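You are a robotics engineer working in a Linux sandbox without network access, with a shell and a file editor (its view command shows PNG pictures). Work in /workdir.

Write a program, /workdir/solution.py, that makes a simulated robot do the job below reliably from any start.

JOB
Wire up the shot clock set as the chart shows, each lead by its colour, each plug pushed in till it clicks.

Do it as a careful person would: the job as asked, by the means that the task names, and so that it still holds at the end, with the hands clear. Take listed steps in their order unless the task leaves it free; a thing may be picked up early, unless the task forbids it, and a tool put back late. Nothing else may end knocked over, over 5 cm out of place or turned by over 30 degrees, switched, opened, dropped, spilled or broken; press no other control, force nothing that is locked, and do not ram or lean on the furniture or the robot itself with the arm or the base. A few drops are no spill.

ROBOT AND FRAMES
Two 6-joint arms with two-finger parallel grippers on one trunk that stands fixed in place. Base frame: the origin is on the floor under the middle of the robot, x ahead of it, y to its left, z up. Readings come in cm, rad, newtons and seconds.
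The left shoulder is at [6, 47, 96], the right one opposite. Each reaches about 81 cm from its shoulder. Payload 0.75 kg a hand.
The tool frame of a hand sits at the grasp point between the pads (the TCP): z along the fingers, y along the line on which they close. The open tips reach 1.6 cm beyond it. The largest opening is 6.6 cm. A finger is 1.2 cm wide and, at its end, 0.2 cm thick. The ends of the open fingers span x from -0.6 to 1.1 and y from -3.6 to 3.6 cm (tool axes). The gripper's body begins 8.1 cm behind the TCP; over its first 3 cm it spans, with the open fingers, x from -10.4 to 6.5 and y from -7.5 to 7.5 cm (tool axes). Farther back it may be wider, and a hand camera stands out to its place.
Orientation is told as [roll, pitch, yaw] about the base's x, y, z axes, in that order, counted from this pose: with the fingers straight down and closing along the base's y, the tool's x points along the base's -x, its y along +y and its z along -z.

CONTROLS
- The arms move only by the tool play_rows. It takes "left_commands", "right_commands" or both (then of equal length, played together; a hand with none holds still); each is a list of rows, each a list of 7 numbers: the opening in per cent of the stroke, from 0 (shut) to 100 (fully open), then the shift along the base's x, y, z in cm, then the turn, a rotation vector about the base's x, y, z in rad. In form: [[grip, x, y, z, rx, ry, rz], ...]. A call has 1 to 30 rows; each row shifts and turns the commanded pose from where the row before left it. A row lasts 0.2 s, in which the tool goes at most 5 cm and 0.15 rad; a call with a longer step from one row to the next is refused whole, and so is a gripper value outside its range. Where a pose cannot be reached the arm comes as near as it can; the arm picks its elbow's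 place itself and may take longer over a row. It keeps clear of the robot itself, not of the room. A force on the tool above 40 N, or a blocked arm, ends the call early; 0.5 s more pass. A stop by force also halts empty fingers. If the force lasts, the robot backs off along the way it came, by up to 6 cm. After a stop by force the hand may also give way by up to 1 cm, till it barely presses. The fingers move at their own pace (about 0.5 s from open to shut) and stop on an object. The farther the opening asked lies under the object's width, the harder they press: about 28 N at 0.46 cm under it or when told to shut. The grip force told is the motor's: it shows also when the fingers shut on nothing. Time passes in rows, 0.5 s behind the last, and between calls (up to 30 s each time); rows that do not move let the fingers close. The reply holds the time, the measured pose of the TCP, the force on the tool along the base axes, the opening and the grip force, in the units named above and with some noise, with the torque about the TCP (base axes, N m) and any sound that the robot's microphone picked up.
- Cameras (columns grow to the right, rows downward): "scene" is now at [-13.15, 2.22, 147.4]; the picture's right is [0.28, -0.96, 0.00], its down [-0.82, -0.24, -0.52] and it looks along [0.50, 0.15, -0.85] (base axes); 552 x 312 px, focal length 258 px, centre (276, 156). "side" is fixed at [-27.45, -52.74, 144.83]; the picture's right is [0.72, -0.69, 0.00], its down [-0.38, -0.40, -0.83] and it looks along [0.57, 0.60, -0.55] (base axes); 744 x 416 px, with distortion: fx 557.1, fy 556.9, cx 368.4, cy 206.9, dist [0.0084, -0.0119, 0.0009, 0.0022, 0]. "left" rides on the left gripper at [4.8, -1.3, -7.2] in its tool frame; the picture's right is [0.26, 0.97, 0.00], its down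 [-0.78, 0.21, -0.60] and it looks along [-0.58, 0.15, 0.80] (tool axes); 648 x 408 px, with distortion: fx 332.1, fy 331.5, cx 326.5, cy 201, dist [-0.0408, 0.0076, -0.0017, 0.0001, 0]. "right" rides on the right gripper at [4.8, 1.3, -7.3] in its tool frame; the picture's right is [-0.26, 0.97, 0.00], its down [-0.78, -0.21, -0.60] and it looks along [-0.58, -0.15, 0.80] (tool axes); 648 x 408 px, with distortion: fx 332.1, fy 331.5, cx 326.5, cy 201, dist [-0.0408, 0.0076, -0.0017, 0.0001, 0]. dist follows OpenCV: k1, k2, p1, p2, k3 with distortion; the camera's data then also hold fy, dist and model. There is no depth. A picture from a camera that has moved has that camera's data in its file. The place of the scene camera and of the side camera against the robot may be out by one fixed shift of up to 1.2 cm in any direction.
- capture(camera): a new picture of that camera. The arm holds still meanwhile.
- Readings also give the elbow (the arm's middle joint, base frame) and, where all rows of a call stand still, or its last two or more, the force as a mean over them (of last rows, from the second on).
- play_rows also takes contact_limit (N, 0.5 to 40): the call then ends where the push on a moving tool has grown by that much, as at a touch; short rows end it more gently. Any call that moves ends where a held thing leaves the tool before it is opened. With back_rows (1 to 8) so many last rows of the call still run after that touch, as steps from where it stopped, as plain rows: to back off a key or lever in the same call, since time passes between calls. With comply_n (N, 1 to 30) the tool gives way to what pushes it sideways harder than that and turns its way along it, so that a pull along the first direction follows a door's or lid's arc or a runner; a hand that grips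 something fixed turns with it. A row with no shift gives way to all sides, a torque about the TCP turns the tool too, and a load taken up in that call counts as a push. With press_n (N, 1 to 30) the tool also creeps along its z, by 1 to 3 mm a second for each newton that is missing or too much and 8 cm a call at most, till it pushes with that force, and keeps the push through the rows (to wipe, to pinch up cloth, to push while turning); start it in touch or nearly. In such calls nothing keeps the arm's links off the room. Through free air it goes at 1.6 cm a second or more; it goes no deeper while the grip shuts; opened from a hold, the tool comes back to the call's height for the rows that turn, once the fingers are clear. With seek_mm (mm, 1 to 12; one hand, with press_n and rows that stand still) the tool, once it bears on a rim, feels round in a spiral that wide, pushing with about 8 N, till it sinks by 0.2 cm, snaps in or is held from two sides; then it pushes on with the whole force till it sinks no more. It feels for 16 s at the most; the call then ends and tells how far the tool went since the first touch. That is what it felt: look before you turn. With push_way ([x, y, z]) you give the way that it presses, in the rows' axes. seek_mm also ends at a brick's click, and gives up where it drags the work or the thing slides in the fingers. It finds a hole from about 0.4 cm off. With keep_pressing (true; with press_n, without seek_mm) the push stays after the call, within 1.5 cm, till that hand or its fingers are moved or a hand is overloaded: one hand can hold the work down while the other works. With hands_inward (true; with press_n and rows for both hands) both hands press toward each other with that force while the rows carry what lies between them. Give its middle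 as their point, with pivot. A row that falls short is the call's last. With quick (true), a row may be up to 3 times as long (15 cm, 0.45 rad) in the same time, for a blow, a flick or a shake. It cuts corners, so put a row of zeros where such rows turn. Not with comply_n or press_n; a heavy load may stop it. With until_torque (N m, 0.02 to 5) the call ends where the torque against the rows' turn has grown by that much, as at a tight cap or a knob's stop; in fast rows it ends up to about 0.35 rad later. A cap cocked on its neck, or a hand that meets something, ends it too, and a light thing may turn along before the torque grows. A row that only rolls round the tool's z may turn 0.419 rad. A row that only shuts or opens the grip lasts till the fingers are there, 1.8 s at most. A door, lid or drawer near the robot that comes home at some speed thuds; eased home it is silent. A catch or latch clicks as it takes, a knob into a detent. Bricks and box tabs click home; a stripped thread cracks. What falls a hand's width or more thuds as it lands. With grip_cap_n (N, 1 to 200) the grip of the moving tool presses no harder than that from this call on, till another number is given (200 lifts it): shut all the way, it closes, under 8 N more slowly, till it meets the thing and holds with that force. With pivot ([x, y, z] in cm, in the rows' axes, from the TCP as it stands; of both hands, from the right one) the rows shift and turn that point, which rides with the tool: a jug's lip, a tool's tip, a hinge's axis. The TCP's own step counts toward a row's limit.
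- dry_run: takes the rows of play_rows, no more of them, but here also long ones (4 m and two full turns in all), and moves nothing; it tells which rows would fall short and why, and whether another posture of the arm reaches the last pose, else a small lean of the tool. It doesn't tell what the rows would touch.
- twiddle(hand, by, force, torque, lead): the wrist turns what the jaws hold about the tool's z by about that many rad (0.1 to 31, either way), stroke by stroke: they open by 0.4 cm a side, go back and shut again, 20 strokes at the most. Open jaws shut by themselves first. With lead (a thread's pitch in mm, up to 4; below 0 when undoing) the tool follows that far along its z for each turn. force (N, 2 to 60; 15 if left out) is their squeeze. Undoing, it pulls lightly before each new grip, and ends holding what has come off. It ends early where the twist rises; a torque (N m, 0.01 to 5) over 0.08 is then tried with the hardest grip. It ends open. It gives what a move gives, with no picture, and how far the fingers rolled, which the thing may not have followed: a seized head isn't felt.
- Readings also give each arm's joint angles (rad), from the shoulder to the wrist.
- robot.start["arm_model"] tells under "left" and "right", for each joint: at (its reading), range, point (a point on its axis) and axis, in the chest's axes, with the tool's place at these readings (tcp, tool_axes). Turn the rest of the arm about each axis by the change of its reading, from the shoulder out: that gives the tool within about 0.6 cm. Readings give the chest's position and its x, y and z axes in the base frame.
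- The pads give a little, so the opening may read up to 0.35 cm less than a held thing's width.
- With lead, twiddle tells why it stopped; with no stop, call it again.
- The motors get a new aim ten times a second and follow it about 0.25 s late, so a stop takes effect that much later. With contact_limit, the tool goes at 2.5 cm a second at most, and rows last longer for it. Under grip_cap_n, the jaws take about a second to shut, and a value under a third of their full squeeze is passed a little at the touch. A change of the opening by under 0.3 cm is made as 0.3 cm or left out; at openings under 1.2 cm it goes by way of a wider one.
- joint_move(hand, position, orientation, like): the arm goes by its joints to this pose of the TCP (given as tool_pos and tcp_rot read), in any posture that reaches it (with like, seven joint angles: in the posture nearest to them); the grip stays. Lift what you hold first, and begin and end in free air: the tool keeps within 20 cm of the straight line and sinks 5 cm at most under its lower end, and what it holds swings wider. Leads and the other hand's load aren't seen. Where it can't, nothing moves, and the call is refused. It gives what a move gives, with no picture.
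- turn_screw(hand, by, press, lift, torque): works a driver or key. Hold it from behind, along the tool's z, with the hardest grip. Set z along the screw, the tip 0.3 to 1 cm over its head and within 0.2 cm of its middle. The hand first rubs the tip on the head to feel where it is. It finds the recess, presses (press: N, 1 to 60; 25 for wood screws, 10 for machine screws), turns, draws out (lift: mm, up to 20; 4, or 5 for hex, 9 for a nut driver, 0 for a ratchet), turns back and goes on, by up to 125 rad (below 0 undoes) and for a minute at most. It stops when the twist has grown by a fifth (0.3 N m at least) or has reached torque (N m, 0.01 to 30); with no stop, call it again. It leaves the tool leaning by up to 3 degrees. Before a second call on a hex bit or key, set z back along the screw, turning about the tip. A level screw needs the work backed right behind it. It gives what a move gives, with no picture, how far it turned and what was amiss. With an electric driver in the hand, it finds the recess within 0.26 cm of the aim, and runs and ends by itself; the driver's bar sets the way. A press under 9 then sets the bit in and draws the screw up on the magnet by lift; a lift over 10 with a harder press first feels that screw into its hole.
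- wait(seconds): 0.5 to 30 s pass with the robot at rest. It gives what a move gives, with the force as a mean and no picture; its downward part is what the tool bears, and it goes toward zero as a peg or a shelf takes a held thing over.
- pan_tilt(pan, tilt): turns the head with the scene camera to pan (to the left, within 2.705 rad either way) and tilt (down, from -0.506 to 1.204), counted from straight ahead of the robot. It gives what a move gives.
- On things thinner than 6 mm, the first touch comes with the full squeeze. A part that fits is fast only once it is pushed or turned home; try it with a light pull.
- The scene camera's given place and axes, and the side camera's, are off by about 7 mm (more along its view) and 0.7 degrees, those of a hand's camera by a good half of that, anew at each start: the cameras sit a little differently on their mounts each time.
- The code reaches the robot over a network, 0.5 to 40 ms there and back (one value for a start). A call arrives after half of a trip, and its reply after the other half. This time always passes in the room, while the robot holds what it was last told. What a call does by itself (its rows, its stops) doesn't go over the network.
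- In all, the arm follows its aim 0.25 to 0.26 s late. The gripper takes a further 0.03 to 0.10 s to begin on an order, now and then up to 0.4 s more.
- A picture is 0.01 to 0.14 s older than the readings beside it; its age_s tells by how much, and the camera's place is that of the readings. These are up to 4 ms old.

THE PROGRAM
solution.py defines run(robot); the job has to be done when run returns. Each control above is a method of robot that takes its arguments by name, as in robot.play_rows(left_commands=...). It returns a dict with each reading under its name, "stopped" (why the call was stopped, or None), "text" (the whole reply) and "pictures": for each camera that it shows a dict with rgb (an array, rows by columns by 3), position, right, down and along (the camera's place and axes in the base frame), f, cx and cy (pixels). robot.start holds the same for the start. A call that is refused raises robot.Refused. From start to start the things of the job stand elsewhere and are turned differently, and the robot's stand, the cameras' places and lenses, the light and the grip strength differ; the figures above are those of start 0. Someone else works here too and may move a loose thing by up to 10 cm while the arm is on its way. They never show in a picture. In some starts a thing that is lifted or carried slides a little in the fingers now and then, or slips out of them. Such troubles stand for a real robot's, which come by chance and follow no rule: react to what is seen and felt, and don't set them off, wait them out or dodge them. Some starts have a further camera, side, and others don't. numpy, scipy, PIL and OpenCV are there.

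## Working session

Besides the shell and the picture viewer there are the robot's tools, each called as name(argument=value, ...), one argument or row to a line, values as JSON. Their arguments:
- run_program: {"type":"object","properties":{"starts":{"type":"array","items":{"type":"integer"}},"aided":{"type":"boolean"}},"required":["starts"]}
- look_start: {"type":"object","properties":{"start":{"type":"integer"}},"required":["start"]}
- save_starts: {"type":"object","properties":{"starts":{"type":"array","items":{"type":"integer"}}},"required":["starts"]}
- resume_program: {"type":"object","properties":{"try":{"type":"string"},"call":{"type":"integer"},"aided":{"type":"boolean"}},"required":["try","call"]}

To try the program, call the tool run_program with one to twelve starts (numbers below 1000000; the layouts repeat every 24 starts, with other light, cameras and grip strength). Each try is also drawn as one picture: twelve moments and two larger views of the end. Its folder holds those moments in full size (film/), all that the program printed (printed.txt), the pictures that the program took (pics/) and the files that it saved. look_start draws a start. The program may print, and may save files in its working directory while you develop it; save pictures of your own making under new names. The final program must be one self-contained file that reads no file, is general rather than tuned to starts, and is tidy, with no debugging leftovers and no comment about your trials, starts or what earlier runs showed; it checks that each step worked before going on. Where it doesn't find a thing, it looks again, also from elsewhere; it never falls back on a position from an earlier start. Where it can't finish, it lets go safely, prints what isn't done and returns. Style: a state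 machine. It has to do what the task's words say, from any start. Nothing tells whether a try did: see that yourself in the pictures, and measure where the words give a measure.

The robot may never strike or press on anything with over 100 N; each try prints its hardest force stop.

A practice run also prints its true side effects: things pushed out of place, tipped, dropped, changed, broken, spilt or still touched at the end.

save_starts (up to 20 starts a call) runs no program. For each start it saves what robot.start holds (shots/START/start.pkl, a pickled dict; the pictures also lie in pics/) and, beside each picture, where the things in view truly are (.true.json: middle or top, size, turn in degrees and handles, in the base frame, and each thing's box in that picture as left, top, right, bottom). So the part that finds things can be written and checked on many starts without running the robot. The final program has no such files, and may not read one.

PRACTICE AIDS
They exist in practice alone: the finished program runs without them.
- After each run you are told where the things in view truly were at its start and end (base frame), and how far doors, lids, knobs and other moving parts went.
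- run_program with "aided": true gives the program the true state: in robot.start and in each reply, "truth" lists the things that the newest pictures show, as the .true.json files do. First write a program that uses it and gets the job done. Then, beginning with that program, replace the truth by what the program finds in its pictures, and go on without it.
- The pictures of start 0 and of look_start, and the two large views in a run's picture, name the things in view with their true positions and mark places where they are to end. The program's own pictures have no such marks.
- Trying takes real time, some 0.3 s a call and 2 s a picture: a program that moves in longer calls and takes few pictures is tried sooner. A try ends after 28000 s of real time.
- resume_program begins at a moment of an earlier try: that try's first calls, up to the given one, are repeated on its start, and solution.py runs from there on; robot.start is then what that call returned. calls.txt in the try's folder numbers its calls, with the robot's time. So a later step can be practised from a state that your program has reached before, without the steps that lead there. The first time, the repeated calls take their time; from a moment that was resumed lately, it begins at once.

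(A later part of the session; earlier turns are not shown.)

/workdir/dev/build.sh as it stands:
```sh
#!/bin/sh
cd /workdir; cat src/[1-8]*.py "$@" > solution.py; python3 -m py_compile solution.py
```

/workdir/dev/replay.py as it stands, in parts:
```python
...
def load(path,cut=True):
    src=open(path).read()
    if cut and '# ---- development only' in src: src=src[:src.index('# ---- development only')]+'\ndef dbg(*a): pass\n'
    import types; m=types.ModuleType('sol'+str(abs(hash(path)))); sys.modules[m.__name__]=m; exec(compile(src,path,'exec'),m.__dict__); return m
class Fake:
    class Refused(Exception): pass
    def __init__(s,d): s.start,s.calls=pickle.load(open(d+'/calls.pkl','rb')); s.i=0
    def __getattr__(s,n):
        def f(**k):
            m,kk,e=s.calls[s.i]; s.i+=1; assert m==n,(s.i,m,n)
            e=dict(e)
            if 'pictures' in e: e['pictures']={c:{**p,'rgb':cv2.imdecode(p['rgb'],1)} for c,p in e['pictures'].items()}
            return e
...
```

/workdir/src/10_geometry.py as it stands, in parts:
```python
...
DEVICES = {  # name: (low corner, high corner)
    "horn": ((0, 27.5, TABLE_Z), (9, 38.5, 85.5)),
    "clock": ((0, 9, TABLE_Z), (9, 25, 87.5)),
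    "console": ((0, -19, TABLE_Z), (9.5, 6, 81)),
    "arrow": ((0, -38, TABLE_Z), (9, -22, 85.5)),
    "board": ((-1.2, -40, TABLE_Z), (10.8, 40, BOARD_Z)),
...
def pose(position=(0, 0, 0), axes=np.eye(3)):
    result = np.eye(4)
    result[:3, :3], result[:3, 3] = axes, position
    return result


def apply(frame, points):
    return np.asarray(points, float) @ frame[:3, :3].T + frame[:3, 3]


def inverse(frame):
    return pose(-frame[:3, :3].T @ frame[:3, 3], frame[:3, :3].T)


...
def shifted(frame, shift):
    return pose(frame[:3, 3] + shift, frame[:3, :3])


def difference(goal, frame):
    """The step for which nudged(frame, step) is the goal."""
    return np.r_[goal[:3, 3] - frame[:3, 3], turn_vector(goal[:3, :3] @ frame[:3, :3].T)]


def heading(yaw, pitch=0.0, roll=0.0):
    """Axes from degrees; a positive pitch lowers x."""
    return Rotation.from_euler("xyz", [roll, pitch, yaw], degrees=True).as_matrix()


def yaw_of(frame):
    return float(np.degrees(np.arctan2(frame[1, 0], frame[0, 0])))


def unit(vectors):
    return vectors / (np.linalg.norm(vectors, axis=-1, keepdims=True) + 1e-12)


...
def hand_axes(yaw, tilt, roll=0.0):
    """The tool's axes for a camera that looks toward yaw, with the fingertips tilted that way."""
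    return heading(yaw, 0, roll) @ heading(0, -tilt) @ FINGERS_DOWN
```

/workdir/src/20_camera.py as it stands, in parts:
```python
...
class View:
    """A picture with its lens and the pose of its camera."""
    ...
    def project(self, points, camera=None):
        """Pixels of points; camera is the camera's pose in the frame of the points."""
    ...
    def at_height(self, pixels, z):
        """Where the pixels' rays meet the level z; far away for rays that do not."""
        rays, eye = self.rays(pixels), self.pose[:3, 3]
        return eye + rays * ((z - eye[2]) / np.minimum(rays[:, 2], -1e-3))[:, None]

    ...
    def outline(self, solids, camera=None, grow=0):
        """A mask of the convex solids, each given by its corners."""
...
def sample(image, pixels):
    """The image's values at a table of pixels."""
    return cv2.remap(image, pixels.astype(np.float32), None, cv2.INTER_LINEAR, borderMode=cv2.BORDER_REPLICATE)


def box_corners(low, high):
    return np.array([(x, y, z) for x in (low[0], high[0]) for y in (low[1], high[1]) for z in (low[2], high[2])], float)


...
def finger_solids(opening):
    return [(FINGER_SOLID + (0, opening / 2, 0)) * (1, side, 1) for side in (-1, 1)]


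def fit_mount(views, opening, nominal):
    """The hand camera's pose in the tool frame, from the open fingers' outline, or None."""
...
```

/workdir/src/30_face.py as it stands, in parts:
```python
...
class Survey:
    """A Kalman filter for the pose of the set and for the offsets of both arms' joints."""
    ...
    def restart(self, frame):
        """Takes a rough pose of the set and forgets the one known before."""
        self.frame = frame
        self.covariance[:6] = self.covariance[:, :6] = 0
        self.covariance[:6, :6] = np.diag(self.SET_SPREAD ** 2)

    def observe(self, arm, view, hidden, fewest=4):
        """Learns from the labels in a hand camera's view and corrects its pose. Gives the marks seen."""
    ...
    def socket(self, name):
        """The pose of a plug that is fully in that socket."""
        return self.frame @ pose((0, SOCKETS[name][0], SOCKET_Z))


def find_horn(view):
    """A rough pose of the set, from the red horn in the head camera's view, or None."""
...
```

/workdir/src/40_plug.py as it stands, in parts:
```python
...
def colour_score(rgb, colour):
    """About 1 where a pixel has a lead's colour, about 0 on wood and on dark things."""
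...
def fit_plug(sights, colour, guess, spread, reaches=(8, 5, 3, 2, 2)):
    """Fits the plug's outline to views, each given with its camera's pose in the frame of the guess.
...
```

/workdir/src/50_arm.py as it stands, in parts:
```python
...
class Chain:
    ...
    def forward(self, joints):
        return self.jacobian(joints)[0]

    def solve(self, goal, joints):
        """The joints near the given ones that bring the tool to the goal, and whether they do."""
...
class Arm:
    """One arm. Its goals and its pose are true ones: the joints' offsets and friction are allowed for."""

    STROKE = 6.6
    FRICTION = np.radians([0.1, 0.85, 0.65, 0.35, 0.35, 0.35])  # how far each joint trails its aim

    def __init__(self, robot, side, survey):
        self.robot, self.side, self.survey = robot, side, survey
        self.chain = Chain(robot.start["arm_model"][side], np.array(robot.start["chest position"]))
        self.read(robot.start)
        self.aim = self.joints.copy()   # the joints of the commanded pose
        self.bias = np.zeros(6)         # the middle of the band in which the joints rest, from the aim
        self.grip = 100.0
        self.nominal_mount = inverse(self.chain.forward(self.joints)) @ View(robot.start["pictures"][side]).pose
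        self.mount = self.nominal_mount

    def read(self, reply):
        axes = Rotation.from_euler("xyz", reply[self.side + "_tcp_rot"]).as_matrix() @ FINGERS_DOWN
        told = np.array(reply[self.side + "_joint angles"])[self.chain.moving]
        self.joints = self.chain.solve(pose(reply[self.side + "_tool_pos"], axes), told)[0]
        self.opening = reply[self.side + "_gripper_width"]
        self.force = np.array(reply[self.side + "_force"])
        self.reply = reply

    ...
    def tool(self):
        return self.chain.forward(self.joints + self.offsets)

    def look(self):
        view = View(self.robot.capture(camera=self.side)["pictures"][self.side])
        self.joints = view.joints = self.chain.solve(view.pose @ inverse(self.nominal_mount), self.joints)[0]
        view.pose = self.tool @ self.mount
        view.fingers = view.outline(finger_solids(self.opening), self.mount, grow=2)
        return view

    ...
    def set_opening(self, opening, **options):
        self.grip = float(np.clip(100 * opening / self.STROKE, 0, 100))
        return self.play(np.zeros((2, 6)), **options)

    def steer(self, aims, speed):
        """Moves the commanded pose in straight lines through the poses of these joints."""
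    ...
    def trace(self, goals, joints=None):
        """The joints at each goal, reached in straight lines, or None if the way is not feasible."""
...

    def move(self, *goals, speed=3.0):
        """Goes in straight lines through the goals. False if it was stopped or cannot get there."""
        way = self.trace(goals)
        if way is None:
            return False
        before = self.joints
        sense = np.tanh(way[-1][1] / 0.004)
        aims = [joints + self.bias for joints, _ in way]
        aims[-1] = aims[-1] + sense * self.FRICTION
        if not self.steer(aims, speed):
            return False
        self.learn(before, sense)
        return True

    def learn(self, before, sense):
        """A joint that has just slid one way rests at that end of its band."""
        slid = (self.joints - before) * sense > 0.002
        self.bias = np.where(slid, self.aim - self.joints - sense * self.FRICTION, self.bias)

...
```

View /workdir/dev/a.png

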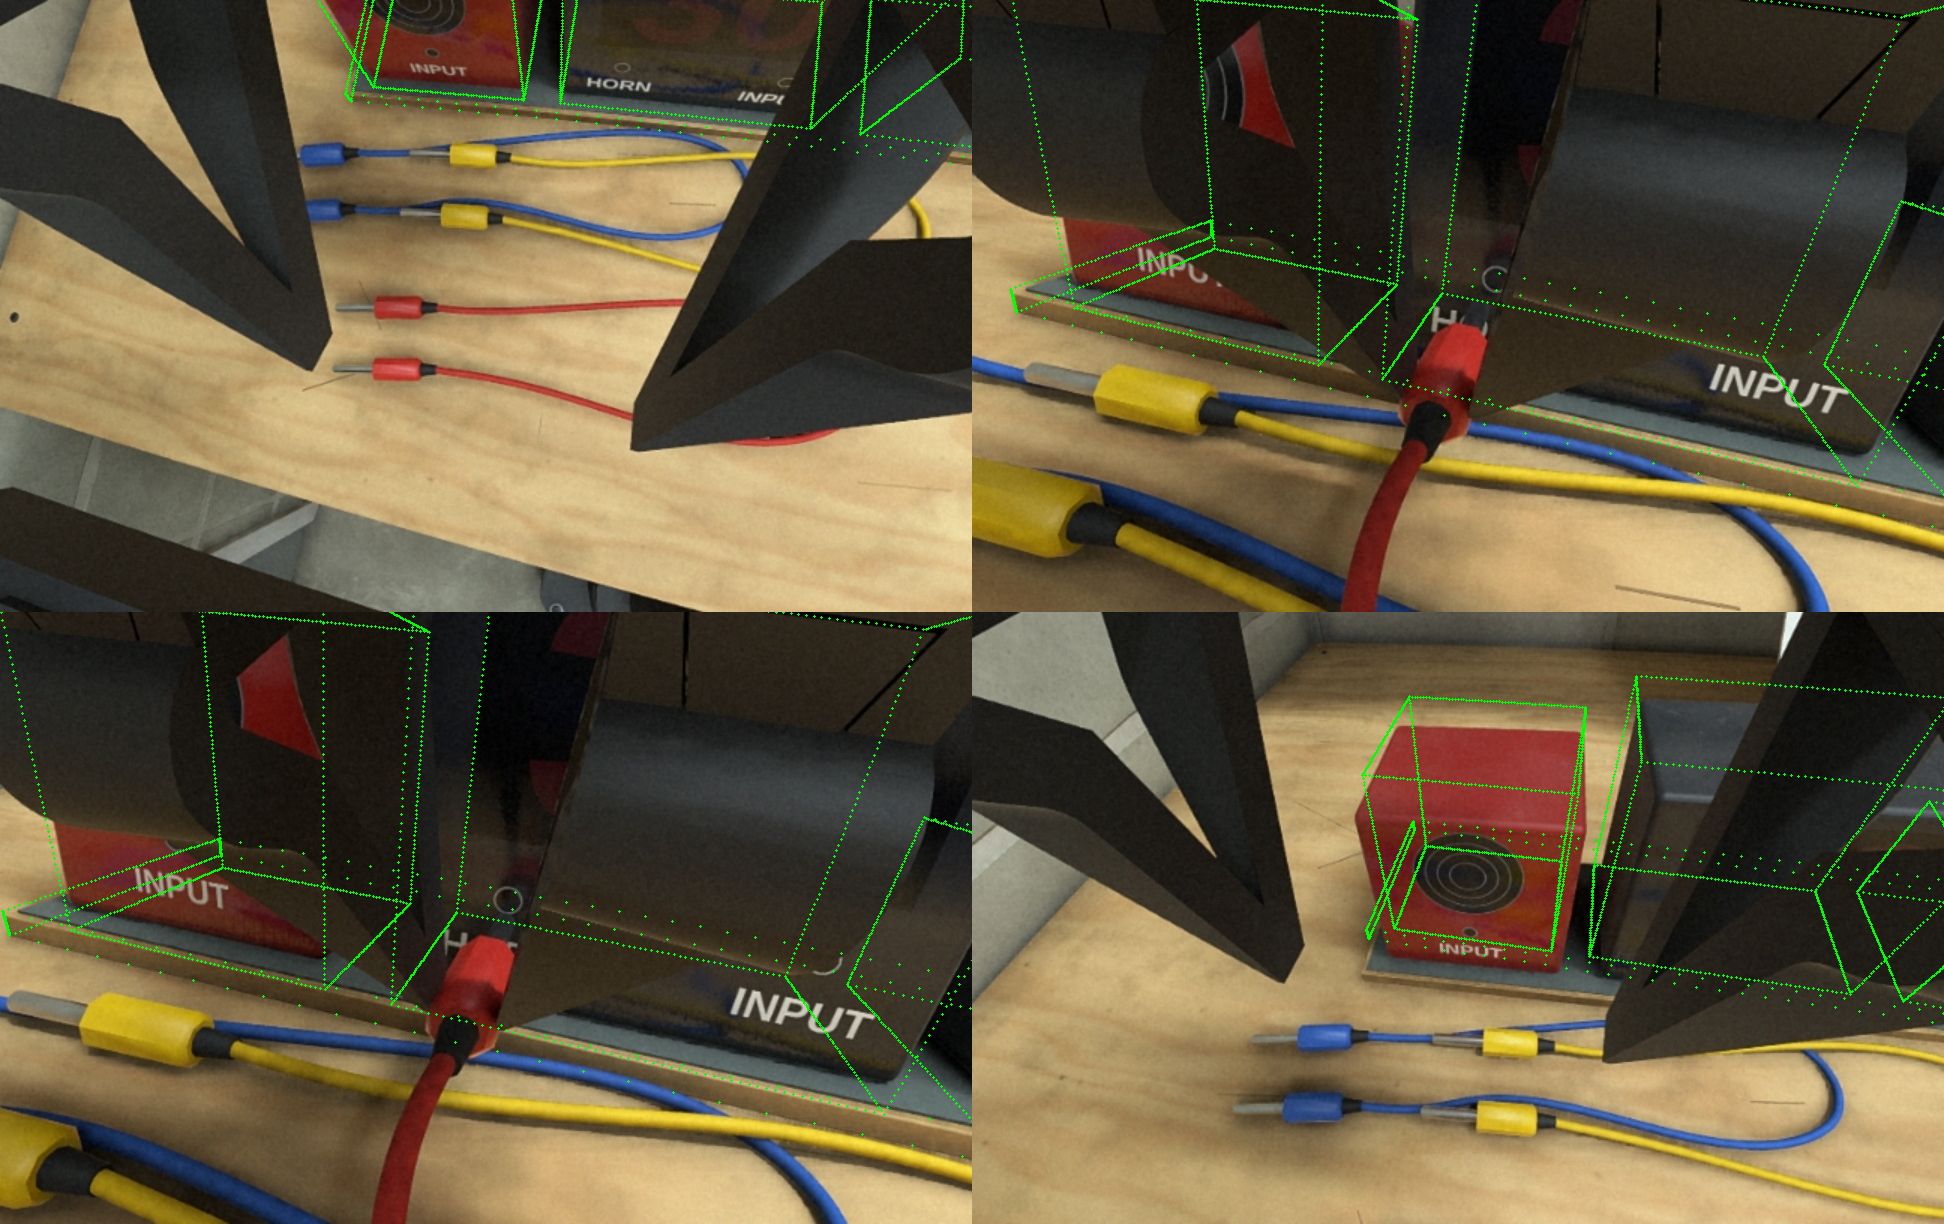

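```bash
cd /workdir && cat >> src/40_plug.py <<'E'


# Points about the barrel's middle, with the colour (+1) or its absence (-1) that a plug shows there.
PROBES = [(weight, np.array([(x, y, 0.0) for x in xs for y in ys])) for weight, xs, ys in (
    (1.0, np.linspace(-1.25, 1.25, 6), (-0.5, 0, 0.5)),
    (-0.4, (-1, 0, 1), (-1.15, 1.15)),
    (-0.5, (2.5, 3.0, 3.5, 4.0), (0,)),
    (0.3, (-2.9, -3.3), (0,)))]
BOOT_PROBE = np.array([(-1.9, 0, 0.2), (-2.15, 0, 0.2)])
LYING_SPREAD = np.array([0.6, 0.6, 0.25, 0.4, 0.07, 0.15])
BARREL_MIDDLE = np.array([-1.5, 0, 0])


def find_plugs(view, colour, z, hidden):
    """The poses of the plugs of a colour that lie at about the height z."""
    score = colour_score(view.rgb, colour) * ~hidden
    dark = np.clip((90 - view.rgb.max(2)) / 35, 0, 1) * ~hidden
    thickness = cv2.distanceTransform((score > 0.5).astype(np.uint8), cv2.DIST_L2, 5)
    rows, columns = np.nonzero(thickness > 2.5)
    if not len(rows):
        return []
    middles = view.at_height(np.c_[columns, rows], z)
    depth = (middles - view.pose[:3, 3]) @ view.pose[:3, 2]
    radius = thickness[rows, columns] * depth / view.focal[0]
    middles = np.unique(np.round(5 * middles[(radius > 0.4) & (radius < 1.3) & (depth < 60)]), axis=0)[:20000] / 5
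    if not len(middles):
        return []
    middles[:, 2] = z
    yaws = np.arange(0, 360, 8)

    def mean_at(image, points, yaw):
        return sample(image, view.project(middles[:, None] + points @ heading(yaw).T)).mean(1)

    merit = np.array([sum(weight * mean_at(score, points, yaw) for weight, points in PROBES)
                      + 0.3 * mean_at(dark, BOOT_PROBE, yaw) for yaw in yaws])
    plugs = []
    while merit.max() > 0.9:
        yaw, place = np.unravel_index(merit.argmax(), merit.shape)
        guess = pose(middles[place], heading(yaws[yaw])) @ pose(-BARREL_MIDDLE)
        plug, share = fit_plug([(view, view.pose)], colour, guess, LYING_SPREAD)
        dbg('      cand', colour, round(merit.max(), 2), round(share, 2), plug[:3, 3], round(yaw_of(plug)))
        if share > 0.55:
            plugs.append(plug)
        merit[:, (np.abs(apply(inverse(guess), middles) - BARREL_MIDDLE) < (2.2, 1.0, 9)).all(1)] = 0
    return plugs
E
python3 - <<'E'
s=open('/workdir/src/50_arm.py').read()
s=s[:s.index('    def move(self')]+'''    def move(self, *goals, speed=3.0):
        """Goes in straight lines through the goals. False if it was stopped or cannot get there."""
        way = self.trace(goals)
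        if way is None:
            return False
        aims = [joints + self.bias + np.tanh(stride / 0.004) * self.FRICTION for joints, stride in way]
        if not self.steer(aims, speed):
            return False
        self.bias += 0.3 * np.clip(way[-1][0] - self.joints, -0.01, 0.01)
        return True

    def creep(self, goal, gain=0.7):
        """A short step that goes on from the last one and makes good what that one missed."""
        joints, reached = self.chain.solve(goal, self.joints + self.offsets)
        lag = self.aim - self.wanted + gain * (self.wanted - self.joints)
        self.wanted = joints - self.offsets
        return reached and self.steer([self.wanted + lag], 0.6)
'''
s=s.replace('''        if not self.steer(aims, speed):
            return False
        self.bias += 0.3 * np.clip(way[-1][0] - self.joints, -0.01, 0.01)''','''        self.wanted = way[-1][0]
        if not self.steer(aims, speed):
            return False
        self.bias += 0.3 * np.clip(self.wanted - self.joints, -0.01, 0.01)''')
s=s.replace("[0.1, 0.85, 0.65, 0.35, 0.35, 0.35]","[0.1, 0.55, 0.45, 0.15, 0.15, 0.15]")
s=s.replace('''        self.bias = np.zeros(6)   ''','''        self.wanted = self.joints.copy()  # the joints that the last move was to reach
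        self.bias = np.zeros(6)   ''')
open('/workdir/src/50_arm.py','w').write(s)
E
cat > dev/debug.py <<'E'


# ---- development only
import pickle as _pk, time as _tm
np.set_printoptions(precision=2, suppress=True, linewidth=200)
_LOG = open('log.txt', 'w')
_SPY = []
def dbg(*a): print('#%d' % len(_SPY[0].calls) if _SPY else '', *a, file=_LOG, flush=True)
def _eul(p): return Rotation.from_matrix(p[:3, :3]).as_euler('xyz', degrees=True)
class _Spy:
    def __init__(s, r): s.r = r; s.start = r.start; s.Refused = r.Refused; s.calls = []
    def __getattr__(s, n):
        def f(**k):
            try: d = getattr(s.r, n)(**k)
            except s.Refused as x:
                s.calls.append((n, k, {'refused': str(x)})); dbg('REFUSED', n, x); raise
            e = dict(d)
            if 'pictures' in e: e['pictures'] = {c: {**p, 'rgb': cv2.imencode('.png', np.ascontiguousarray(p['rgb']))[1]} for c, p in e['pictures'].items()}
            s.calls.append((n, k, e))
            if d.get('stopped'): dbg('STOPPED', d['stopped'])
            return d
        return f
_VIEWS = {}
_look = Arm.look
def _spy_look(a):
    v = _look(a); _VIEWS[len(_SPY[0].calls)] = (v, a.mount, a.opening, a.survey.frame, a.side); return v
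Arm.look = _spy_look
_run = run
def run(robot):
    spy = _Spy(robot); _SPY.append(spy)
    try: _run(spy)
    finally:
        _pk.dump((robot.start, spy.calls), open('calls.pkl', 'wb'))
        _pk.dump({k: dict({n: x for n, x in v.__dict__.items() if n in ('pose', 'focal', 'centre', 'dist', 'size', 'joints')}, mount=m, opening=o, frame=f, side=s) for k, (v, m, o, f, s) in _VIEWS.items()}, open('views.pkl', 'wb'))
E
cat >> dev/replay.py <<'E'
def views(S,d):
    st,calls=pickle.load(open(d+'/calls.pkl','rb')); V={}
    for k,m in pickle.load(open(d+'/views.pkl','rb')).items():
        v=S.View.__new__(S.View); v.__dict__.update(m); v.rgb=cv2.imdecode(calls[k-1][2]['pictures'][m['side']]['rgb'],1).astype(np.float32)
        v.fingers=v.outline(S.finger_solids(v.opening),v.mount,grow=2); V[k]=v
    return V
E
cat > dev/show.py <<'E'
import sys,pickle,cv2,numpy as np
# usage: show.py rundir cols scale [x0,y0,x1,y1] call numbers or ranges a-b (all captures in it)
d,cols,sc=sys.argv[1],int(sys.argv[2]),float(sys.argv[3]); a=sys.argv[4:]; box=None
if ',' in a[0]: box=list(map(int,a.pop(0).split(',')))
st,calls=pickle.load(open(d+'/calls.pkl','rb')); ims=[]
for t in a:
    lo,hi=(map(int,t.split('-')) if '-' in t else (int(t),int(t)))
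    for k in range(lo,min(hi,len(calls))+1):
        if calls[k-1][0]!='capture': continue
        for c,p in calls[k-1][2]['pictures'].items():
            im=cv2.imdecode(p['rgb'],1)[...,::-1]
            if c in('left','right'): im=im[::-1,::-1]
            im=cv2.resize(np.ascontiguousarray(im),(648,408))
            if box: im=im[box[1]:box[3],box[0]:box[2]]
            im=cv2.resize(im,None,fx=sc,fy=sc,interpolation=cv2.INTER_CUBIC if sc>1 else cv2.INTER_AREA)
            cv2.putText(im,'%d %s'%(k,c),(5,15),0,0.5,(0,255,255),1); ims.append(im)
while len(ims)%cols: ims.append(ims[0]*0)
cv2.imwrite('/workdir/dev/a.png',np.vstack([np.hstack(ims[j:j+cols]) for j in range(0,len(ims),cols)]))
E
cat > dev/exp3.py <<'E'

def run(robot):
    sv=Survey(); L=Arm(robot,'left',sv); R=Arm(robot,'right',sv)
    R.move(pose((34,-34,100),hand_axes(0,0))); L.move(pose((30,48,104),hand_axes(0,0)))
    robot.pan_tilt(pan=0.1,tilt=0.85)
    v=View(robot.capture(camera='scene')['pictures']['scene']); sv.restart(find_horn(v))
    for A,p in ((L,(32,40,94)),(R,(32,-20,94))):
        A.move(pose(p,hand_axes(0,-15))); v=A.look(); A.mount=fit_mount([v],A.opening,A.nominal_mount)
    def obs(A):
        v=A.look(); k=sv.observe(A,v,v.fingers); v.marks=k; return v
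    for A,views in ((L,[(-15,29,93,0,5),(-11,27,82,0,28),(-11,12,83,15,25),(-13,6,88,-15,10)]),(R,[(-15,-16,93,0,5),(-11,-7,82,0,28),(-11,-22,83,-15,25),(-13,-8,88,25,10)])):
        for x,y,z,yaw,t in views:
            g=sv.frame@pose((x,y,z),hand_axes(yaw,t)); A.move(g); dbg('move',difference(g,A.tool)); obs(A)
        A.move(pose((32,30 if A is L else -30,95),hand_axes(0,0)))
    def hid(v): return v.fingers|v.outline([apply(sv.frame,box_corners(*b)) for b in DEVICES.values()],grow=3)
    for A,colour,z0,over,socks in ((R,'white',74.7,(38,-10,94),['console SWITCH']),(L,'red',73.7,(34,38,94),['clock HORN','horn INPUT'])):
      for sock in socks:
        A.set_opening(6.6); A.move(pose(over,hand_axes(0,-30))); v=A.look()
        P=find_plugs(v,colour,z0,hid(v))
        if not P: dbg('none'); continue
        p=max(P,key=lambda p:p[0,3]); A.set_opening(3.0)
        def grasp(p):
            ax=hand_axes(yaw_of(p),30); return pose(apply(p,[-1.9,0,0])-ax@[.305,0,1.2],ax)
        g=grasp(p); A.move(shifted(g,[0,0,14]),shifted(g,[0,0,6])); v1=A.look()
        p,q=fit_plug([(v1,v1.pose)],colour,p,LYING_SPREAD,reaches=(16,8,5,3,2,2)); dbg('hover',p[:3,3],_eul(p),q); g=grasp(p)
        A.move(shifted(g,[0,0,3])); A.creep(shifted(g,[0,0,2.2]),1); v2=A.look()
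        p,q=fit_plug([(v1,v1.pose),(v2,v2.pose)],colour,p,LYING_SPREAD); dbg('low',p[:3,3],_eul(p),q); g=grasp(p)
        for h in (1.4,.8,.35,0): A.creep(shifted(g,[0,0,h])); dbg(' down',difference(shifted(g,[0,0,h]),A.tool),A.force)
        A.set_opening(0); dbg('closed',A.opening,A.reply[A.side+'_grip_force'])
        hold=inverse(A.tool)@p; hold[1,3]=0; HS=np.array([.3,.08,.3,.4,.1,.04])
        def refit(v):
            h,q=fit_plug([(v,A.mount)],colour,hold,HS); dbg('  hold',h[:3,3],_eul(h),round(q,2)); return h
        dbg('  guess',hold[:3,3],_eul(hold)); hold=refit(A.look())
        A.move(shifted(g,[0,0,6])); hold=refit(A.look())
        def at(d,off=(0,0)):
            s=sv.socket(sock)@pose((-3-d,*off)); h=hold.copy()
            x=hold[:3,0]; y=unit(np.array([0,1,0])-x*x[1]); h[:3,:3]=np.c_[x,y,np.cross(x,y)]
            return s@inverse(h)
        def tip(): return apply(inverse(sv.socket(sock))@A.tool@hold,[3,0,0])
        A.move(shifted(at(6),[0,0,3]),at(5),at(3.5))
        for d in (2.8,2.1,1.5,1.0,.6,.35):
            A.creep(at(d),1 if d>2.5 else .7)
            if d in (2.1,1.0,.35): v=obs(A); dbg(' marks',len(v.marks)); hold=refit(v); dbg('  seen tip',apply(inverse(sv.socket(sock))@v.pose@inverse(A.mount)@hold,[3,0,0]))
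            dbg(' tip',d,tip(),A.force)
        for d in (0.1,-.15,-.4):
            A.creep(at(d),.5); dbg(' tip',d,tip(),A.force)
        way=sv.frame[:3,0]; f0=A.force@way
        for k in range(24):
            A.steer([A.chain.solve(shifted(A.chain.forward(A.aim),.25*way),A.aim)[0]],.6); A.wanted=A.joints
            t=A.reply['text']; dbg(' push',k,tip(),_eul(inverse(sv.socket(sock))@A.tool@hold),A.force,A.reply.get('sound'),t[t.find('sound'):][:60] if 'sound' in t else '')
            if k%4==3: refit(A.look())
            if 'click' in t or abs(A.force@way-f0)>28: dbg(A.reply.keys(),t); break
        refit(A.look()); robot.capture(camera='side')
        A.move(A.tool); A.set_opening(3.0); obs(A); A.move(shifted(A.tool,[-3,0,4])); obs(A)
        A.move(shifted(A.tool,[-8,0,8]))
      A.move(pose((32,30 if A is L else -30,95),hand_axes(0,0)))
E
dev/build.sh dev/exp3.py dev/debug.py
```

```text
(no output)
```

run_program(
  starts=[3],
  aided=true,
)

```text
start 3: the program ran to its end; ended at 217 s after 232 calls; force stops 6, the hardest at 40 N; side effects: none; picture: runs/008_start3/film.png
truly, at the start (base frame, cm): blue lead middle [44.8, 30.7, 73.3]; blue plug middle [39.7, 46.8, 73.8], turned 13.0 degrees; blue plug middle [43.8, 47.7, 73.7], turned 2.0 degrees; red lead middle [34.4, 22.5, 73.4]; red plug middle [30.3, 38.8, 73.7], turned 21.0 degrees; red plug middle [34.2, 39.6, 73.7], turned 24.0 degrees; yellow lead middle [44.3, 20.1, 73.4]; yellow plug middle [41.1, 36.7, 73.7], turned 35.0 degrees; yellow plug middle [45.4, 37.1, 73.7], turned 6.0 degrees; white lead middle [38.3, -26.7, 74.3]; white plug middle [42.3, -11.9, 74.8], turned -2.0 degrees; game horn middle [54.5, 39.3, 79.8], turned -88.0 degrees; shot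 clock middle [55.2, 23.4, 80.8], turned -88.0 degrees; possession arrow middle [57.1, -23.6, 79.8], turned -88.0 degrees; hand switch board middle [38.4, -23.8, 73.5], turned -92.0 degrees
truly, at the end (base frame, cm): blue lead middle [44.8, 30.7, 73.3]; blue plug middle [39.7, 46.8, 73.8], turned 13.0 degrees; blue plug middle [43.8, 47.7, 73.7], turned 2.0 degrees; red lead middle [33.8, 33.4, 74.5]; red plug middle [51.9, 38.8, 77.3], turned 1.0 degrees; red plug middle [48.6, 27.5, 77.5], turned -3.0 degrees; yellow lead middle [44.3, 20.1, 73.4]; yellow plug middle [41.1, 36.7, 73.7], turned 35.0 degrees; yellow plug middle [45.4, 37.1, 73.7], turned 6.0 degrees; white lead middle [39.2, -22.7, 74.3]; white plug middle [49.3, -9.7, 76.4], turned -83.0 degrees; hand switch board middle [38.4, -23.8, 73.5], turned -92.0 degrees; shot clock middle [55.7, 23.4, 80.8], turned -88.0 degrees; hand switch middle [35.3, -11.7, 75.3], turned -92.0 degrees; possession arrow middle [57.4, -23.6, 79.8], turned -88.0 degrees; game horn middle [59.2, 39.1, 79.8], turned -88.0 degrees
```

```bash
cd /workdir && cut -c1-200 runs/008_start3/log.txt | sed -n 9,200p
```

```text
#29       cand white 1.56 1.0 [ 41.95 -11.09  74.63] 87
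#29       cand white 0.94 0.02 [ 21.85 -30.91  74.65] 56
#29       cand white 0.92 0.05 [ 21.12 -28.55  74.71] -50
#29       cand white 0.92 0.09 [ 21.01 -24.5   74.75] 72
#29       cand white 0.91 0.02 [ 21.33 -30.18  74.71] 40
#32 hover [ 41.94 -11.21  74.9 ] [-0.67  1.28 88.28] 0.7578947368421053
#35 low [ 41.98 -11.    74.72] [ 4.68 -0.79 88.71] 0.592964824120603
#36  down [ 0.23  0.35  0.12  0.01 -0.01 -0.  ] [-7.5 -5.7  3.8]
#37  down [ 0.21  0.16  0.07 -0.   -0.01 -0.  ] [-6.1 -4.6  4.6]
#38  down [ 0.09  0.04  0.05  0.   -0.   -0.  ] [-7.1 -3.7  5.5]
#39  down [-0.06 -0.12 -0.08 -0.    0.01  0.01] [-3.1 -3.1  5.3]
#40 closed 1.32 32.8
#40   guess [-1.2  0.   2.1] [-174.79  -29.27  179.69]
#41   hold [-1.16  0.03  2.07] [-176.29  -30.42  179.77] 0.27
#43   hold [-1.11  0.03  2.01] [-170.82  -30.63  179.92] 0.22
#45  tip 2.8 [-2.69  0.17  0.01] [-7.2 -9.4  3.5]
#47  marks 9
#47   hold [-1.18  0.03  2.05] [-179.27  -29.76  179.5 ] 0.63
#47   seen tip [-2.19  0.04  0.03]
#47  tip 2.1 [-2.17  0.04  0.03] [-6.4 -8.3  3.8]
#48  tip 1.5 [-1.47  0.09 -0.02] [-7.3 -8.6  3.2]
#50  marks 11
#50   hold [-1.17  0.02  2.04] [-179.65  -29.92  179.64] 0.63
#50   seen tip [-1.09 -0.2  -0.  ]
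#50  tip 1.0 [-1.06 -0.2  -0.01] [-6.6 -7.9  3.5]
#51  tip 0.6 [-0.59 -0.05 -0.05] [-7.6 -8.2  3.6]
#53  marks 12
#53   hold [-1.18  0.03  2.05] [-179.03  -29.69  179.52] 0.61
#53   seen tip [-0.36  0.13  0.04]
#53  tip 0.35 [-0.34  0.11  0.03] [-7.3 -9.5  3.7]
#54  tip 0.1 [ 0.   -0.02  0.  ] [-7.3 -9.1  3.2]
#55  tip -0.15 [ 0.15  0.11 -0.03] [-7.7 -8.9  3.6]
#56  tip -0.4 [ 0.14  0.12 -0.02] [-12.3 -12.3   5.3]
#57  push 0 [ 0.15  0.17 -0.09] [ 0.81  0.48 -0.29] [-14.1 -13.9   5.9] None 
#58  push 1 [ 0.18  0.2  -0.16] [ 0.81  0.59 -0.52] [-15.  -14.6   7.9] None 
#59  push 2 [ 0.19  0.22 -0.48] [ 0.69  0.99 -0.86] [-17.9 -15.9   6.2] None 
#60  push 3 [ 0.21  0.23 -0.58] [ 0.73  1.16 -1.12] [-21.3 -17.7   5.7] None 
#61   hold [-1.28 -0.03  1.86] [-178.24  -22.98 -178.61] 0.57
#62  push 4 [ 0.23  0.24 -0.64] [ 0.68  1.27 -1.04] [-20.1 -17.5   5.9] None 
#63  push 5 [ 0.83  0.14 -0.56] [ 0.44  1.03 -0.49] [-18.5 -16.5   6.3] None 
#64  push 6 [ 0.85  0.13 -0.58] [ 0.28  1.25 -0.75] [-22.5 -19.4   9.2] None 
#65  push 7 [ 0.88  0.13 -0.6 ] [ 0.06  1.47 -0.92] [-26.5 -22.7  11.6] None 
#66   hold [-1.28 -0.03  1.81] [-177.99  -21.72 -178.84] 0.6
#67 STOPPED stopped in row 2 (right hand): the force on the tool passed its limit at 40 N (the readings are from after the stop); the commanded pose is now the measured one
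#67  push 8 [ 0.87  0.11 -0.61] [-0.15  1.75 -1.1 ] [-0.6  0.7  2.4] None 
#68  push 9 [ 0.87  0.11 -0.61] [-0.05  1.75 -1.1 ] [-5.5 -5.   3.7] None 
#69  push 10 [ 0.89  0.14 -0.6 ] [ 0.14  2.05 -1.27] [-12.5 -13.    3. ] None 
#70  push 11 [ 0.9   0.13 -0.61] [ 0.02  2.21 -1.62] [-17.3 -15.5   7.5] None 
#71   hold [-1.29 -0.02  1.79] [-177.82  -21.32 -178.98] 0.6
#72  push 12 [ 0.92  0.14 -0.62] [-0.09  2.44 -1.73] [-20.4 -19.    8.9] None 
#73  push 13 [ 0.93  0.16 -0.66] [-0.26  2.66 -1.93] [-25.  -21.9  11.7] None 
#74  push 14 [ 0.95  0.18 -0.69] [-0.36  2.82 -1.93] [-28.6 -23.4  14.4] None 
#75 STOPPED stopped in row 2 (right hand): the force on the tool passed its limit at 40 N (the readings are from after the stop); the commanded pose is now the measured one
#75  push 15 [ 0.94  0.14 -0.7 ] [-0.63  3.04 -2.08] [0.9 1.3 4.2] None 
#76   hold [-1.28 -0.02  1.76] [-177.4   -20.67 -179.09] 0.62
#77  push 16 [ 0.95  0.15 -0.69] [-0.63  2.98 -1.96] [-4.8 -5.5  3.8] None 
#78  push 17 [ 0.94  0.15 -0.69] [-0.54  3.21 -2.02] [-13.8 -15.    5.3] None 
#79  push 18 [ 0.95  0.15 -0.7 ] [-0.65  3.44 -2.25] [-16.8 -16.7   6.3] None 
#80  push 19 [ 0.96  0.14 -0.72] [-0.77  3.72 -2.54] [-21.8 -18.6   9.4] None 
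#81   hold [-1.16  0.01  1.63] [-179.22  -23.98 -178.46] 0.62
#82  push 20 [ 0.98  0.16 -0.72] [-0.89  3.88 -2.65] [-25.1 -22.2  11.9] None 
#83 STOPPED stopped in row 2 (right hand): the force on the tool passed its limit at 40 N (the readings are from after the stop); the commanded pose is now the measured one
#83  push 21 [ 0.97  0.14 -0.73] [-1.16  4.15 -2.91] [1.2 2.9 3.5] None 
#84  push 22 [ 0.98  0.14 -0.73] [-1.21  4.15 -2.83] [-8.9 -8.9  5.2] None 
#85  push 23 [ 0.97  0.13 -0.73] [-1.29  4.49 -3.09] [-16.7 -16.6   4.4] None 
#86   hold [-1.14  0.01  1.61] [-179.16  -25.27 -178.04] 0.64
#87   hold [-1.17  0.01  1.63] [-179.34  -23.56 -178.54] 0.62
#98       cand red 1.49 0.76 [29.52 39.57 73.66] 102
#98       cand red 1.42 1.0 [33.4  40.43 73.67] 102
#101 hover [33.39 40.22 73.69] [ -2.52   2.86 102.79] 0.975
#104 low [33.33 40.36 73.51] [ -9.72   0.95 102.32] 0.8218390804597702
#105  down [ 0.    0.03 -0.14  0.01  0.   -0.  ] [ 2.5 -2.5  3.9]
#106  down [ 0.25 -0.18  0.02  0.   -0.   -0.01] [-0.8  0.6  4.3]
#107  down [ 0.29 -0.21  0.03 -0.01 -0.    0.  ] [-4.9  2.9  5.6]
#108  down [ 0.1  -0.07 -0.01 -0.    0.    0.  ] [-6.2  3.4  4.9]
#109 closed 1.32 33.1
#109   guess [-1.26  0.    2.15] [170.4  -31.04 179.65]
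#110   hold [-1.41  0.02  2.31] [ 179.81  -29.88 -179.74] 0.8
#112   hold [-1.3  -0.02  2.19] [-179.21  -30.69 -179.51] 0.93
#114  tip 2.8 [-2.81 -0.   -0.06] [-7.6  5.   4.5]
#116  marks 6
#116   hold [-1.31  0.    2.17] [-174.56  -30.39  179.95] 0.84
#116   seen tip [-2.24 -0.01 -0.07]
#116  tip 2.1 [-2.22  0.   -0.07] [-5.2  3.   4.3]
#117  tip 1.5 [-1.51 -0.02 -0.02] [-7.2  3.8  4.2]
#119  marks 6
#119   hold [-1.36  0.    2.23] [-175.55  -29.96 -179.75] 0.75
#119   seen tip [-1.02  0.01  0.17]
#119  tip 1.0 [-0.97  0.03  0.1 ] [-8.   5.   3.6]
#120  tip 0.6 [-0.52 -0.05  0.03] [-7.4  4.   3.4]
#122  marks 9
#122   hold [-1.39  0.01  2.26] [-175.36  -29.71 -179.82] 0.73
#122   seen tip [-0.37 -0.04 -0.08]
#122  tip 0.35 [-0.35 -0.02 -0.07] [-8.   3.4  4.5]
#123  tip 0.1 [-0.12 -0.24 -0.06] [-8.4  5.3  3.1]
#124  tip -0.15 [ 0.15 -0.01 -0.04] [-6.2  4.5  3.5]
#125  tip -0.4 [ 0.24 -0.07 -0.  ] [-10.7   6.1   5.2]
#126  push 0 [ 0.26 -0.08 -0.13] [4.57 0.44 0.26] [-14.9   7.1   7.8] None 
#127  push 1 [ 0.27 -0.08 -0.24] [4.67 0.64 0.21] [-16.3   7.    8.3] None 
#128  push 2 [ 0.96 -0.04 -0.21] [ 5.01  0.47 -0.3 ] [-7.8  3.9  4.4] None 
#129  push 3 [ 1.11 -0.01 -0.21] [ 4.87  0.46 -0.03] [-10.6   5.8   4.5] None 
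#130   hold [-1.45  0.02  2.13] [-178.47  -25.79  179.68] 0.82
#131  push 4 [ 1.16 -0.01 -0.22] [4.87 0.53 0.03] [-17.1   8.1   8.9] None 
#132  push 5 [ 1.17  0.01 -0.26] [5.02 0.8  0.13] [-22.7   9.3  13.1] None 
#133  push 6 [ 1.19  0.02 -0.28] [5.12 0.94 0.19] [-27.   12.7  18. ] None 
#134 STOPPED stopped in row 2 (left hand): the force on the tool passed its limit at 40 N (the readings are from after the stop); the commanded pose is now the measured one
#134  push 7 [ 1.2   0.02 -0.28] [5.48 0.93 0.51] [-1.1 -1.6  4.4] None 
#135   hold [-1.44  0.01  2.07] [-179.47  -25.31 -179.98] 0.82
#136  push 8 [ 1.19  0.01 -0.29] [5.38 0.99 0.46] [-10.7   3.9   5.5] None 
#137  push 9 [ 1.2   0.01 -0.3 ] [5.37 1.14 0.35] [-13.8   6.8   7.3] None 
#138  push 10 [ 1.23  0.04 -0.32] [5.37 1.27 0.47] [-18.    9.    9.5] None 
#139  push 11 [ 1.26  0.05 -0.35] [5.68 1.54 0.6 ] [-25.2  10.6  14.3] None 
#140   hold [-1.44  0.02  2.04] [-178.24  -24.88  179.9 ] 0.89
#141  push 12 [ 1.29  0.05 -0.38] [5.73 1.61 0.63] [-29.   12.1  19. ] None 
#142 STOPPED stopped in row 2 (left hand): the force on the tool passed its limit at 40 N (the readings are from after the stop); the commanded pose is now the measured one
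#142  push 13 [ 1.31  0.03 -0.39] [6.23 1.62 0.69] [-1.9 -0.1  5.8] None 
#143  push 14 [ 1.3   0.02 -0.39] [6.18 1.63 0.61] [-6.1  3.2  6.9] None 
#144  push 15 [ 1.3   0.03 -0.42] [6.18 1.82 0.67] [-12.8   5.8   7.7] None 
#145   hold [-1.46  0.    2.03] [ 179.4   -24.26 -179.55] 0.74
#146  push 16 [ 1.32  0.02 -0.43] [6.08 2.07 0.8 ] [-15.5   7.9   7.3] None 
#147  push 17 [ 1.35  0.04 -0.45] [6.18 2.2  0.92] [-24.1  10.6  14.2] None 
#148  push 18 [ 1.42  0.06 -0.47] [6.43 2.41 0.97] [-29.   12.4  18.7] None 
#149  push 19 [ 1.43  0.06 -0.48] [6.53 2.55 0.92] [-28.6  12.2  17.7] None 
#150   hold [-1.46  0.02  1.99] [-179.7   -23.67 -179.88] 0.86
#151 STOPPED stopped in row 2 (left hand): the force on the tool passed its limit at 40 N (the readings are from after the stop); the commanded pose is now the measured one
#151  push 20 [ 1.46  0.03 -0.49] [6.99 2.55 1.07] [-0.3 -1.6  4.9] None 
#152  push 21 [ 1.45  0.04 -0.49] [6.99 2.55 1.06] [-5.8  2.1  6.1] None 
#153  push 22 [ 1.43  0.03 -0.54] [6.94 2.88 1.05] [-11.9   6.2   6.1] None 
#154  push 23 [ 1.45  0.03 -0.55] [6.94 2.87 1.17] [-17.    8.9   9.1] None 
#155   hold [-1.44  0.02  1.91] [ 178.39  -23.37 -179.97] 0.87
#156   hold [-1.42  0.01  1.9 ] [ 179.27  -23.45 -179.95] 0.85
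#166       cand red 1.5 1.0 [29.48 39.4  73.62] 92
#169 hover [29.54 39.21 73.69] [-4.14  2.06 92.77] 0.9880952380952381
#172 low [29.52 39.33 73.58] [-8.61  0.92 92.78] 0.8846153846153846
#173  down [-0.18  0.1  -0.1   0.   -0.    0.  ] [-3.9  2.5  4.1]
#174  down [-0.27  0.19 -0.11  0.01  0.01 -0.01] [-0.6 -0.7  5. ]
#175  down [-0.25  0.13 -0.06  0.01  0.01  0.  ] [ 2.2 -2.   3.7]
#176  down [ 0.02 -0.09  0.05 -0.    0.   -0.01] [-0.4 -0.6  3.3]
#177 closed 1.32 32.7
#177   guess [-1.27  0.    2.08] [ 171.28  -31.1  -179.66]
#178   hold [-1.27  0.    2.1 ] [175.75 -30.55 179.99] 0.51
#180   hold [-1.3  -0.01  2.13] [-176.77  -30.26 -179.5 ] 0.95
#182  tip 2.8 [-2.76  0.04 -0.04] [-7.   1.6  3.6]
#184  marks 4
#184   hold [-1.27 -0.01  2.1 ] [-178.79  -30.55  179.99] 0.44
#184   seen tip [-2.33  0.14 -0.19]
#184  tip 2.1 [-2.26  0.1  -0.13] [-7.7  1.4  3.5]
#185  tip 1.5 [-1.5   0.06 -0.11] [-7.3  0.   4.7]
#187  marks 5
#187   hold [-1.31 -0.    2.13] [-178.63  -30.03 -179.82] 0.47
#187   seen tip [-1.06 -0.04 -0.12]
#187  tip 1.0 [-1.02 -0.04 -0.1 ] [-6.8  2.5  4.2]
#188  tip 0.6 [-0.59 -0.1   0.05] [-8.1  1.3  2.4]
#190  marks 0
#190   hold [-1.4  -0.01  2.13] [-177.75  -28.35 -179.36] 0.25
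#190   seen tip [-0.14 -0.09  0.2 ]
#190  tip 0.35 [-0.14 -0.09  0.2 ] [-5.5 -0.2  3.2]
#191  tip 0.1 [-0.22  0.16 -0.08] [-6.9  1.   3.5]
#192  tip -0.15 [ 0.08  0.07 -0.1 ] [-8.1  1.8  3.7]
#193  tip -0.4 [ 0.23 -0.04 -0.17] [-12.1   0.2   7. ]
#194  push 0 [ 0.21 -0.09 -0.24] [ 2.43  0.13 -0.05] [-15.2   1.6   6.6] None 
#195  push 1 [ 0.26 -0.13 -0.41] [ 2.65  0.55 -0.2 ] [-17.5   1.7   8.5] None 
#196  push 2 [ 0.27 -0.12 -0.5 ] [ 2.66  0.97 -0.29] [-21.1   1.1  10.6] None 
#197  push 3 [ 0.29 -0.12 -0.72] [ 2.69  1.22 -0.26] [-22.8   1.5  10.7] None 
#198   hold [-1.42  0.01  2.08] [ 178.73  -25.85 -179.98] 0.48
#199  push 4 [ 0.34 -0.15 -0.89] [ 2.69  1.6  -0.19] [-25.    2.3  11.5] None 
#200  push 5 [ 0.39 -0.13 -1.11] [ 2.68  1.96 -0.18] [-25.6   2.8  10.6] None 
#201  push 6 [ 1.39 -0.27 -0.74] [ 2.73  1.22 -0.54] [-13.4   1.3   4.9] None 
#202  push 7 [ 1.42 -0.25 -0.85] [ 2.72  1.6  -0.3 ] [-18.7   1.5   9.7] None 
#203   hold [-1.47  0.01  1.84] [ 176.05  -19.55 -179.83] 0.52
#204  push 8 [ 2.05 -0.11 -0.56] [ 2.68  1.17 -0.24] [-11.7   2.4   5. ] None 
#205  push 9 [ 2.07 -0.11 -0.56] [ 2.58  1.16 -0.12] [-16.4   2.5   8.5] None 
#206  push 10 [ 2.09 -0.08 -0.59] [2.68 1.32 0.05] [-22.    3.5  13.5] None 
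#207  push 11 [ 2.12 -0.11 -0.64] [2.76 1.75 0.06] [-25.8   4.   14.8] None 
#208   hold [-1.45  0.    1.8 ] [ 173.47  -19.27 -179.86] 0.48
#209  push 12 [ 2.73 -0.15 -0.62] [2.7  1.35 0.06] [-18.5   2.    9.8] None 
#210  push 13 [ 2.75 -0.14 -0.67] [2.67 1.68 0.06] [-24.5   3.7  15.3] None 
#211  push 14 [ 3.08 -0.19 -0.68] [2.72 1.77 0.08] [-20.5   1.9  13.6] None 
#212  push 15 [ 3.12 -0.19 -0.7 ] [2.76 1.85 0.11] [-28.4   4.3  18.1] None 
#213   hold [-1.44  0.01  1.77] [-177.95  -19.27  179.9 ] 0.34
#214  push 16 [ 3.72 -0.23 -0.7 ] [ 2.77  1.65 -0.12] [-17.2   2.4   9.4] None 
#215  push 17 [ 3.73 -0.23 -0.76] [ 2.73  2.03 -0.13] [-25.8   3.4  15.1] None 
#216  push 18 [ 3.77 -0.2  -0.8 ] [2.77 2.16 0.02] [-29.5   4.9  18.6] None 
#217  push 19 [ 4.16 -0.27 -0.78] [ 2.66  2.11 -0.05] [-22.2   3.   12.2] None 
#218   hold [-1.44  0.01  1.75] [-179.07  -19.05  179.85] 0.47
#219  push 20 [ 4.48 -0.26 -0.8 ] [2.77 2.14 0.13] [-21.8   2.4  14.4] None 
#220  push 21 [ 4.76 -0.32 -0.83] [2.65 2.2  0.06] [-23.1   3.   15. ] None 
#221  push 22 [ 4.79 -0.31 -0.86] [2.78 2.47 0.15] [-28.6   4.   18.7] None 
#222  push 23 [ 5.33 -0.36 -0.84] [ 2.73  2.17 -0.12] [-18.5   2.3  11.7] None 
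#223   hold [-1.43  0.01  1.72] [-179.24  -18.86  179.86] 0.47
#224   hold [-1.44  0.    1.74] [-179.67  -18.89 -179.96] 0.46
```

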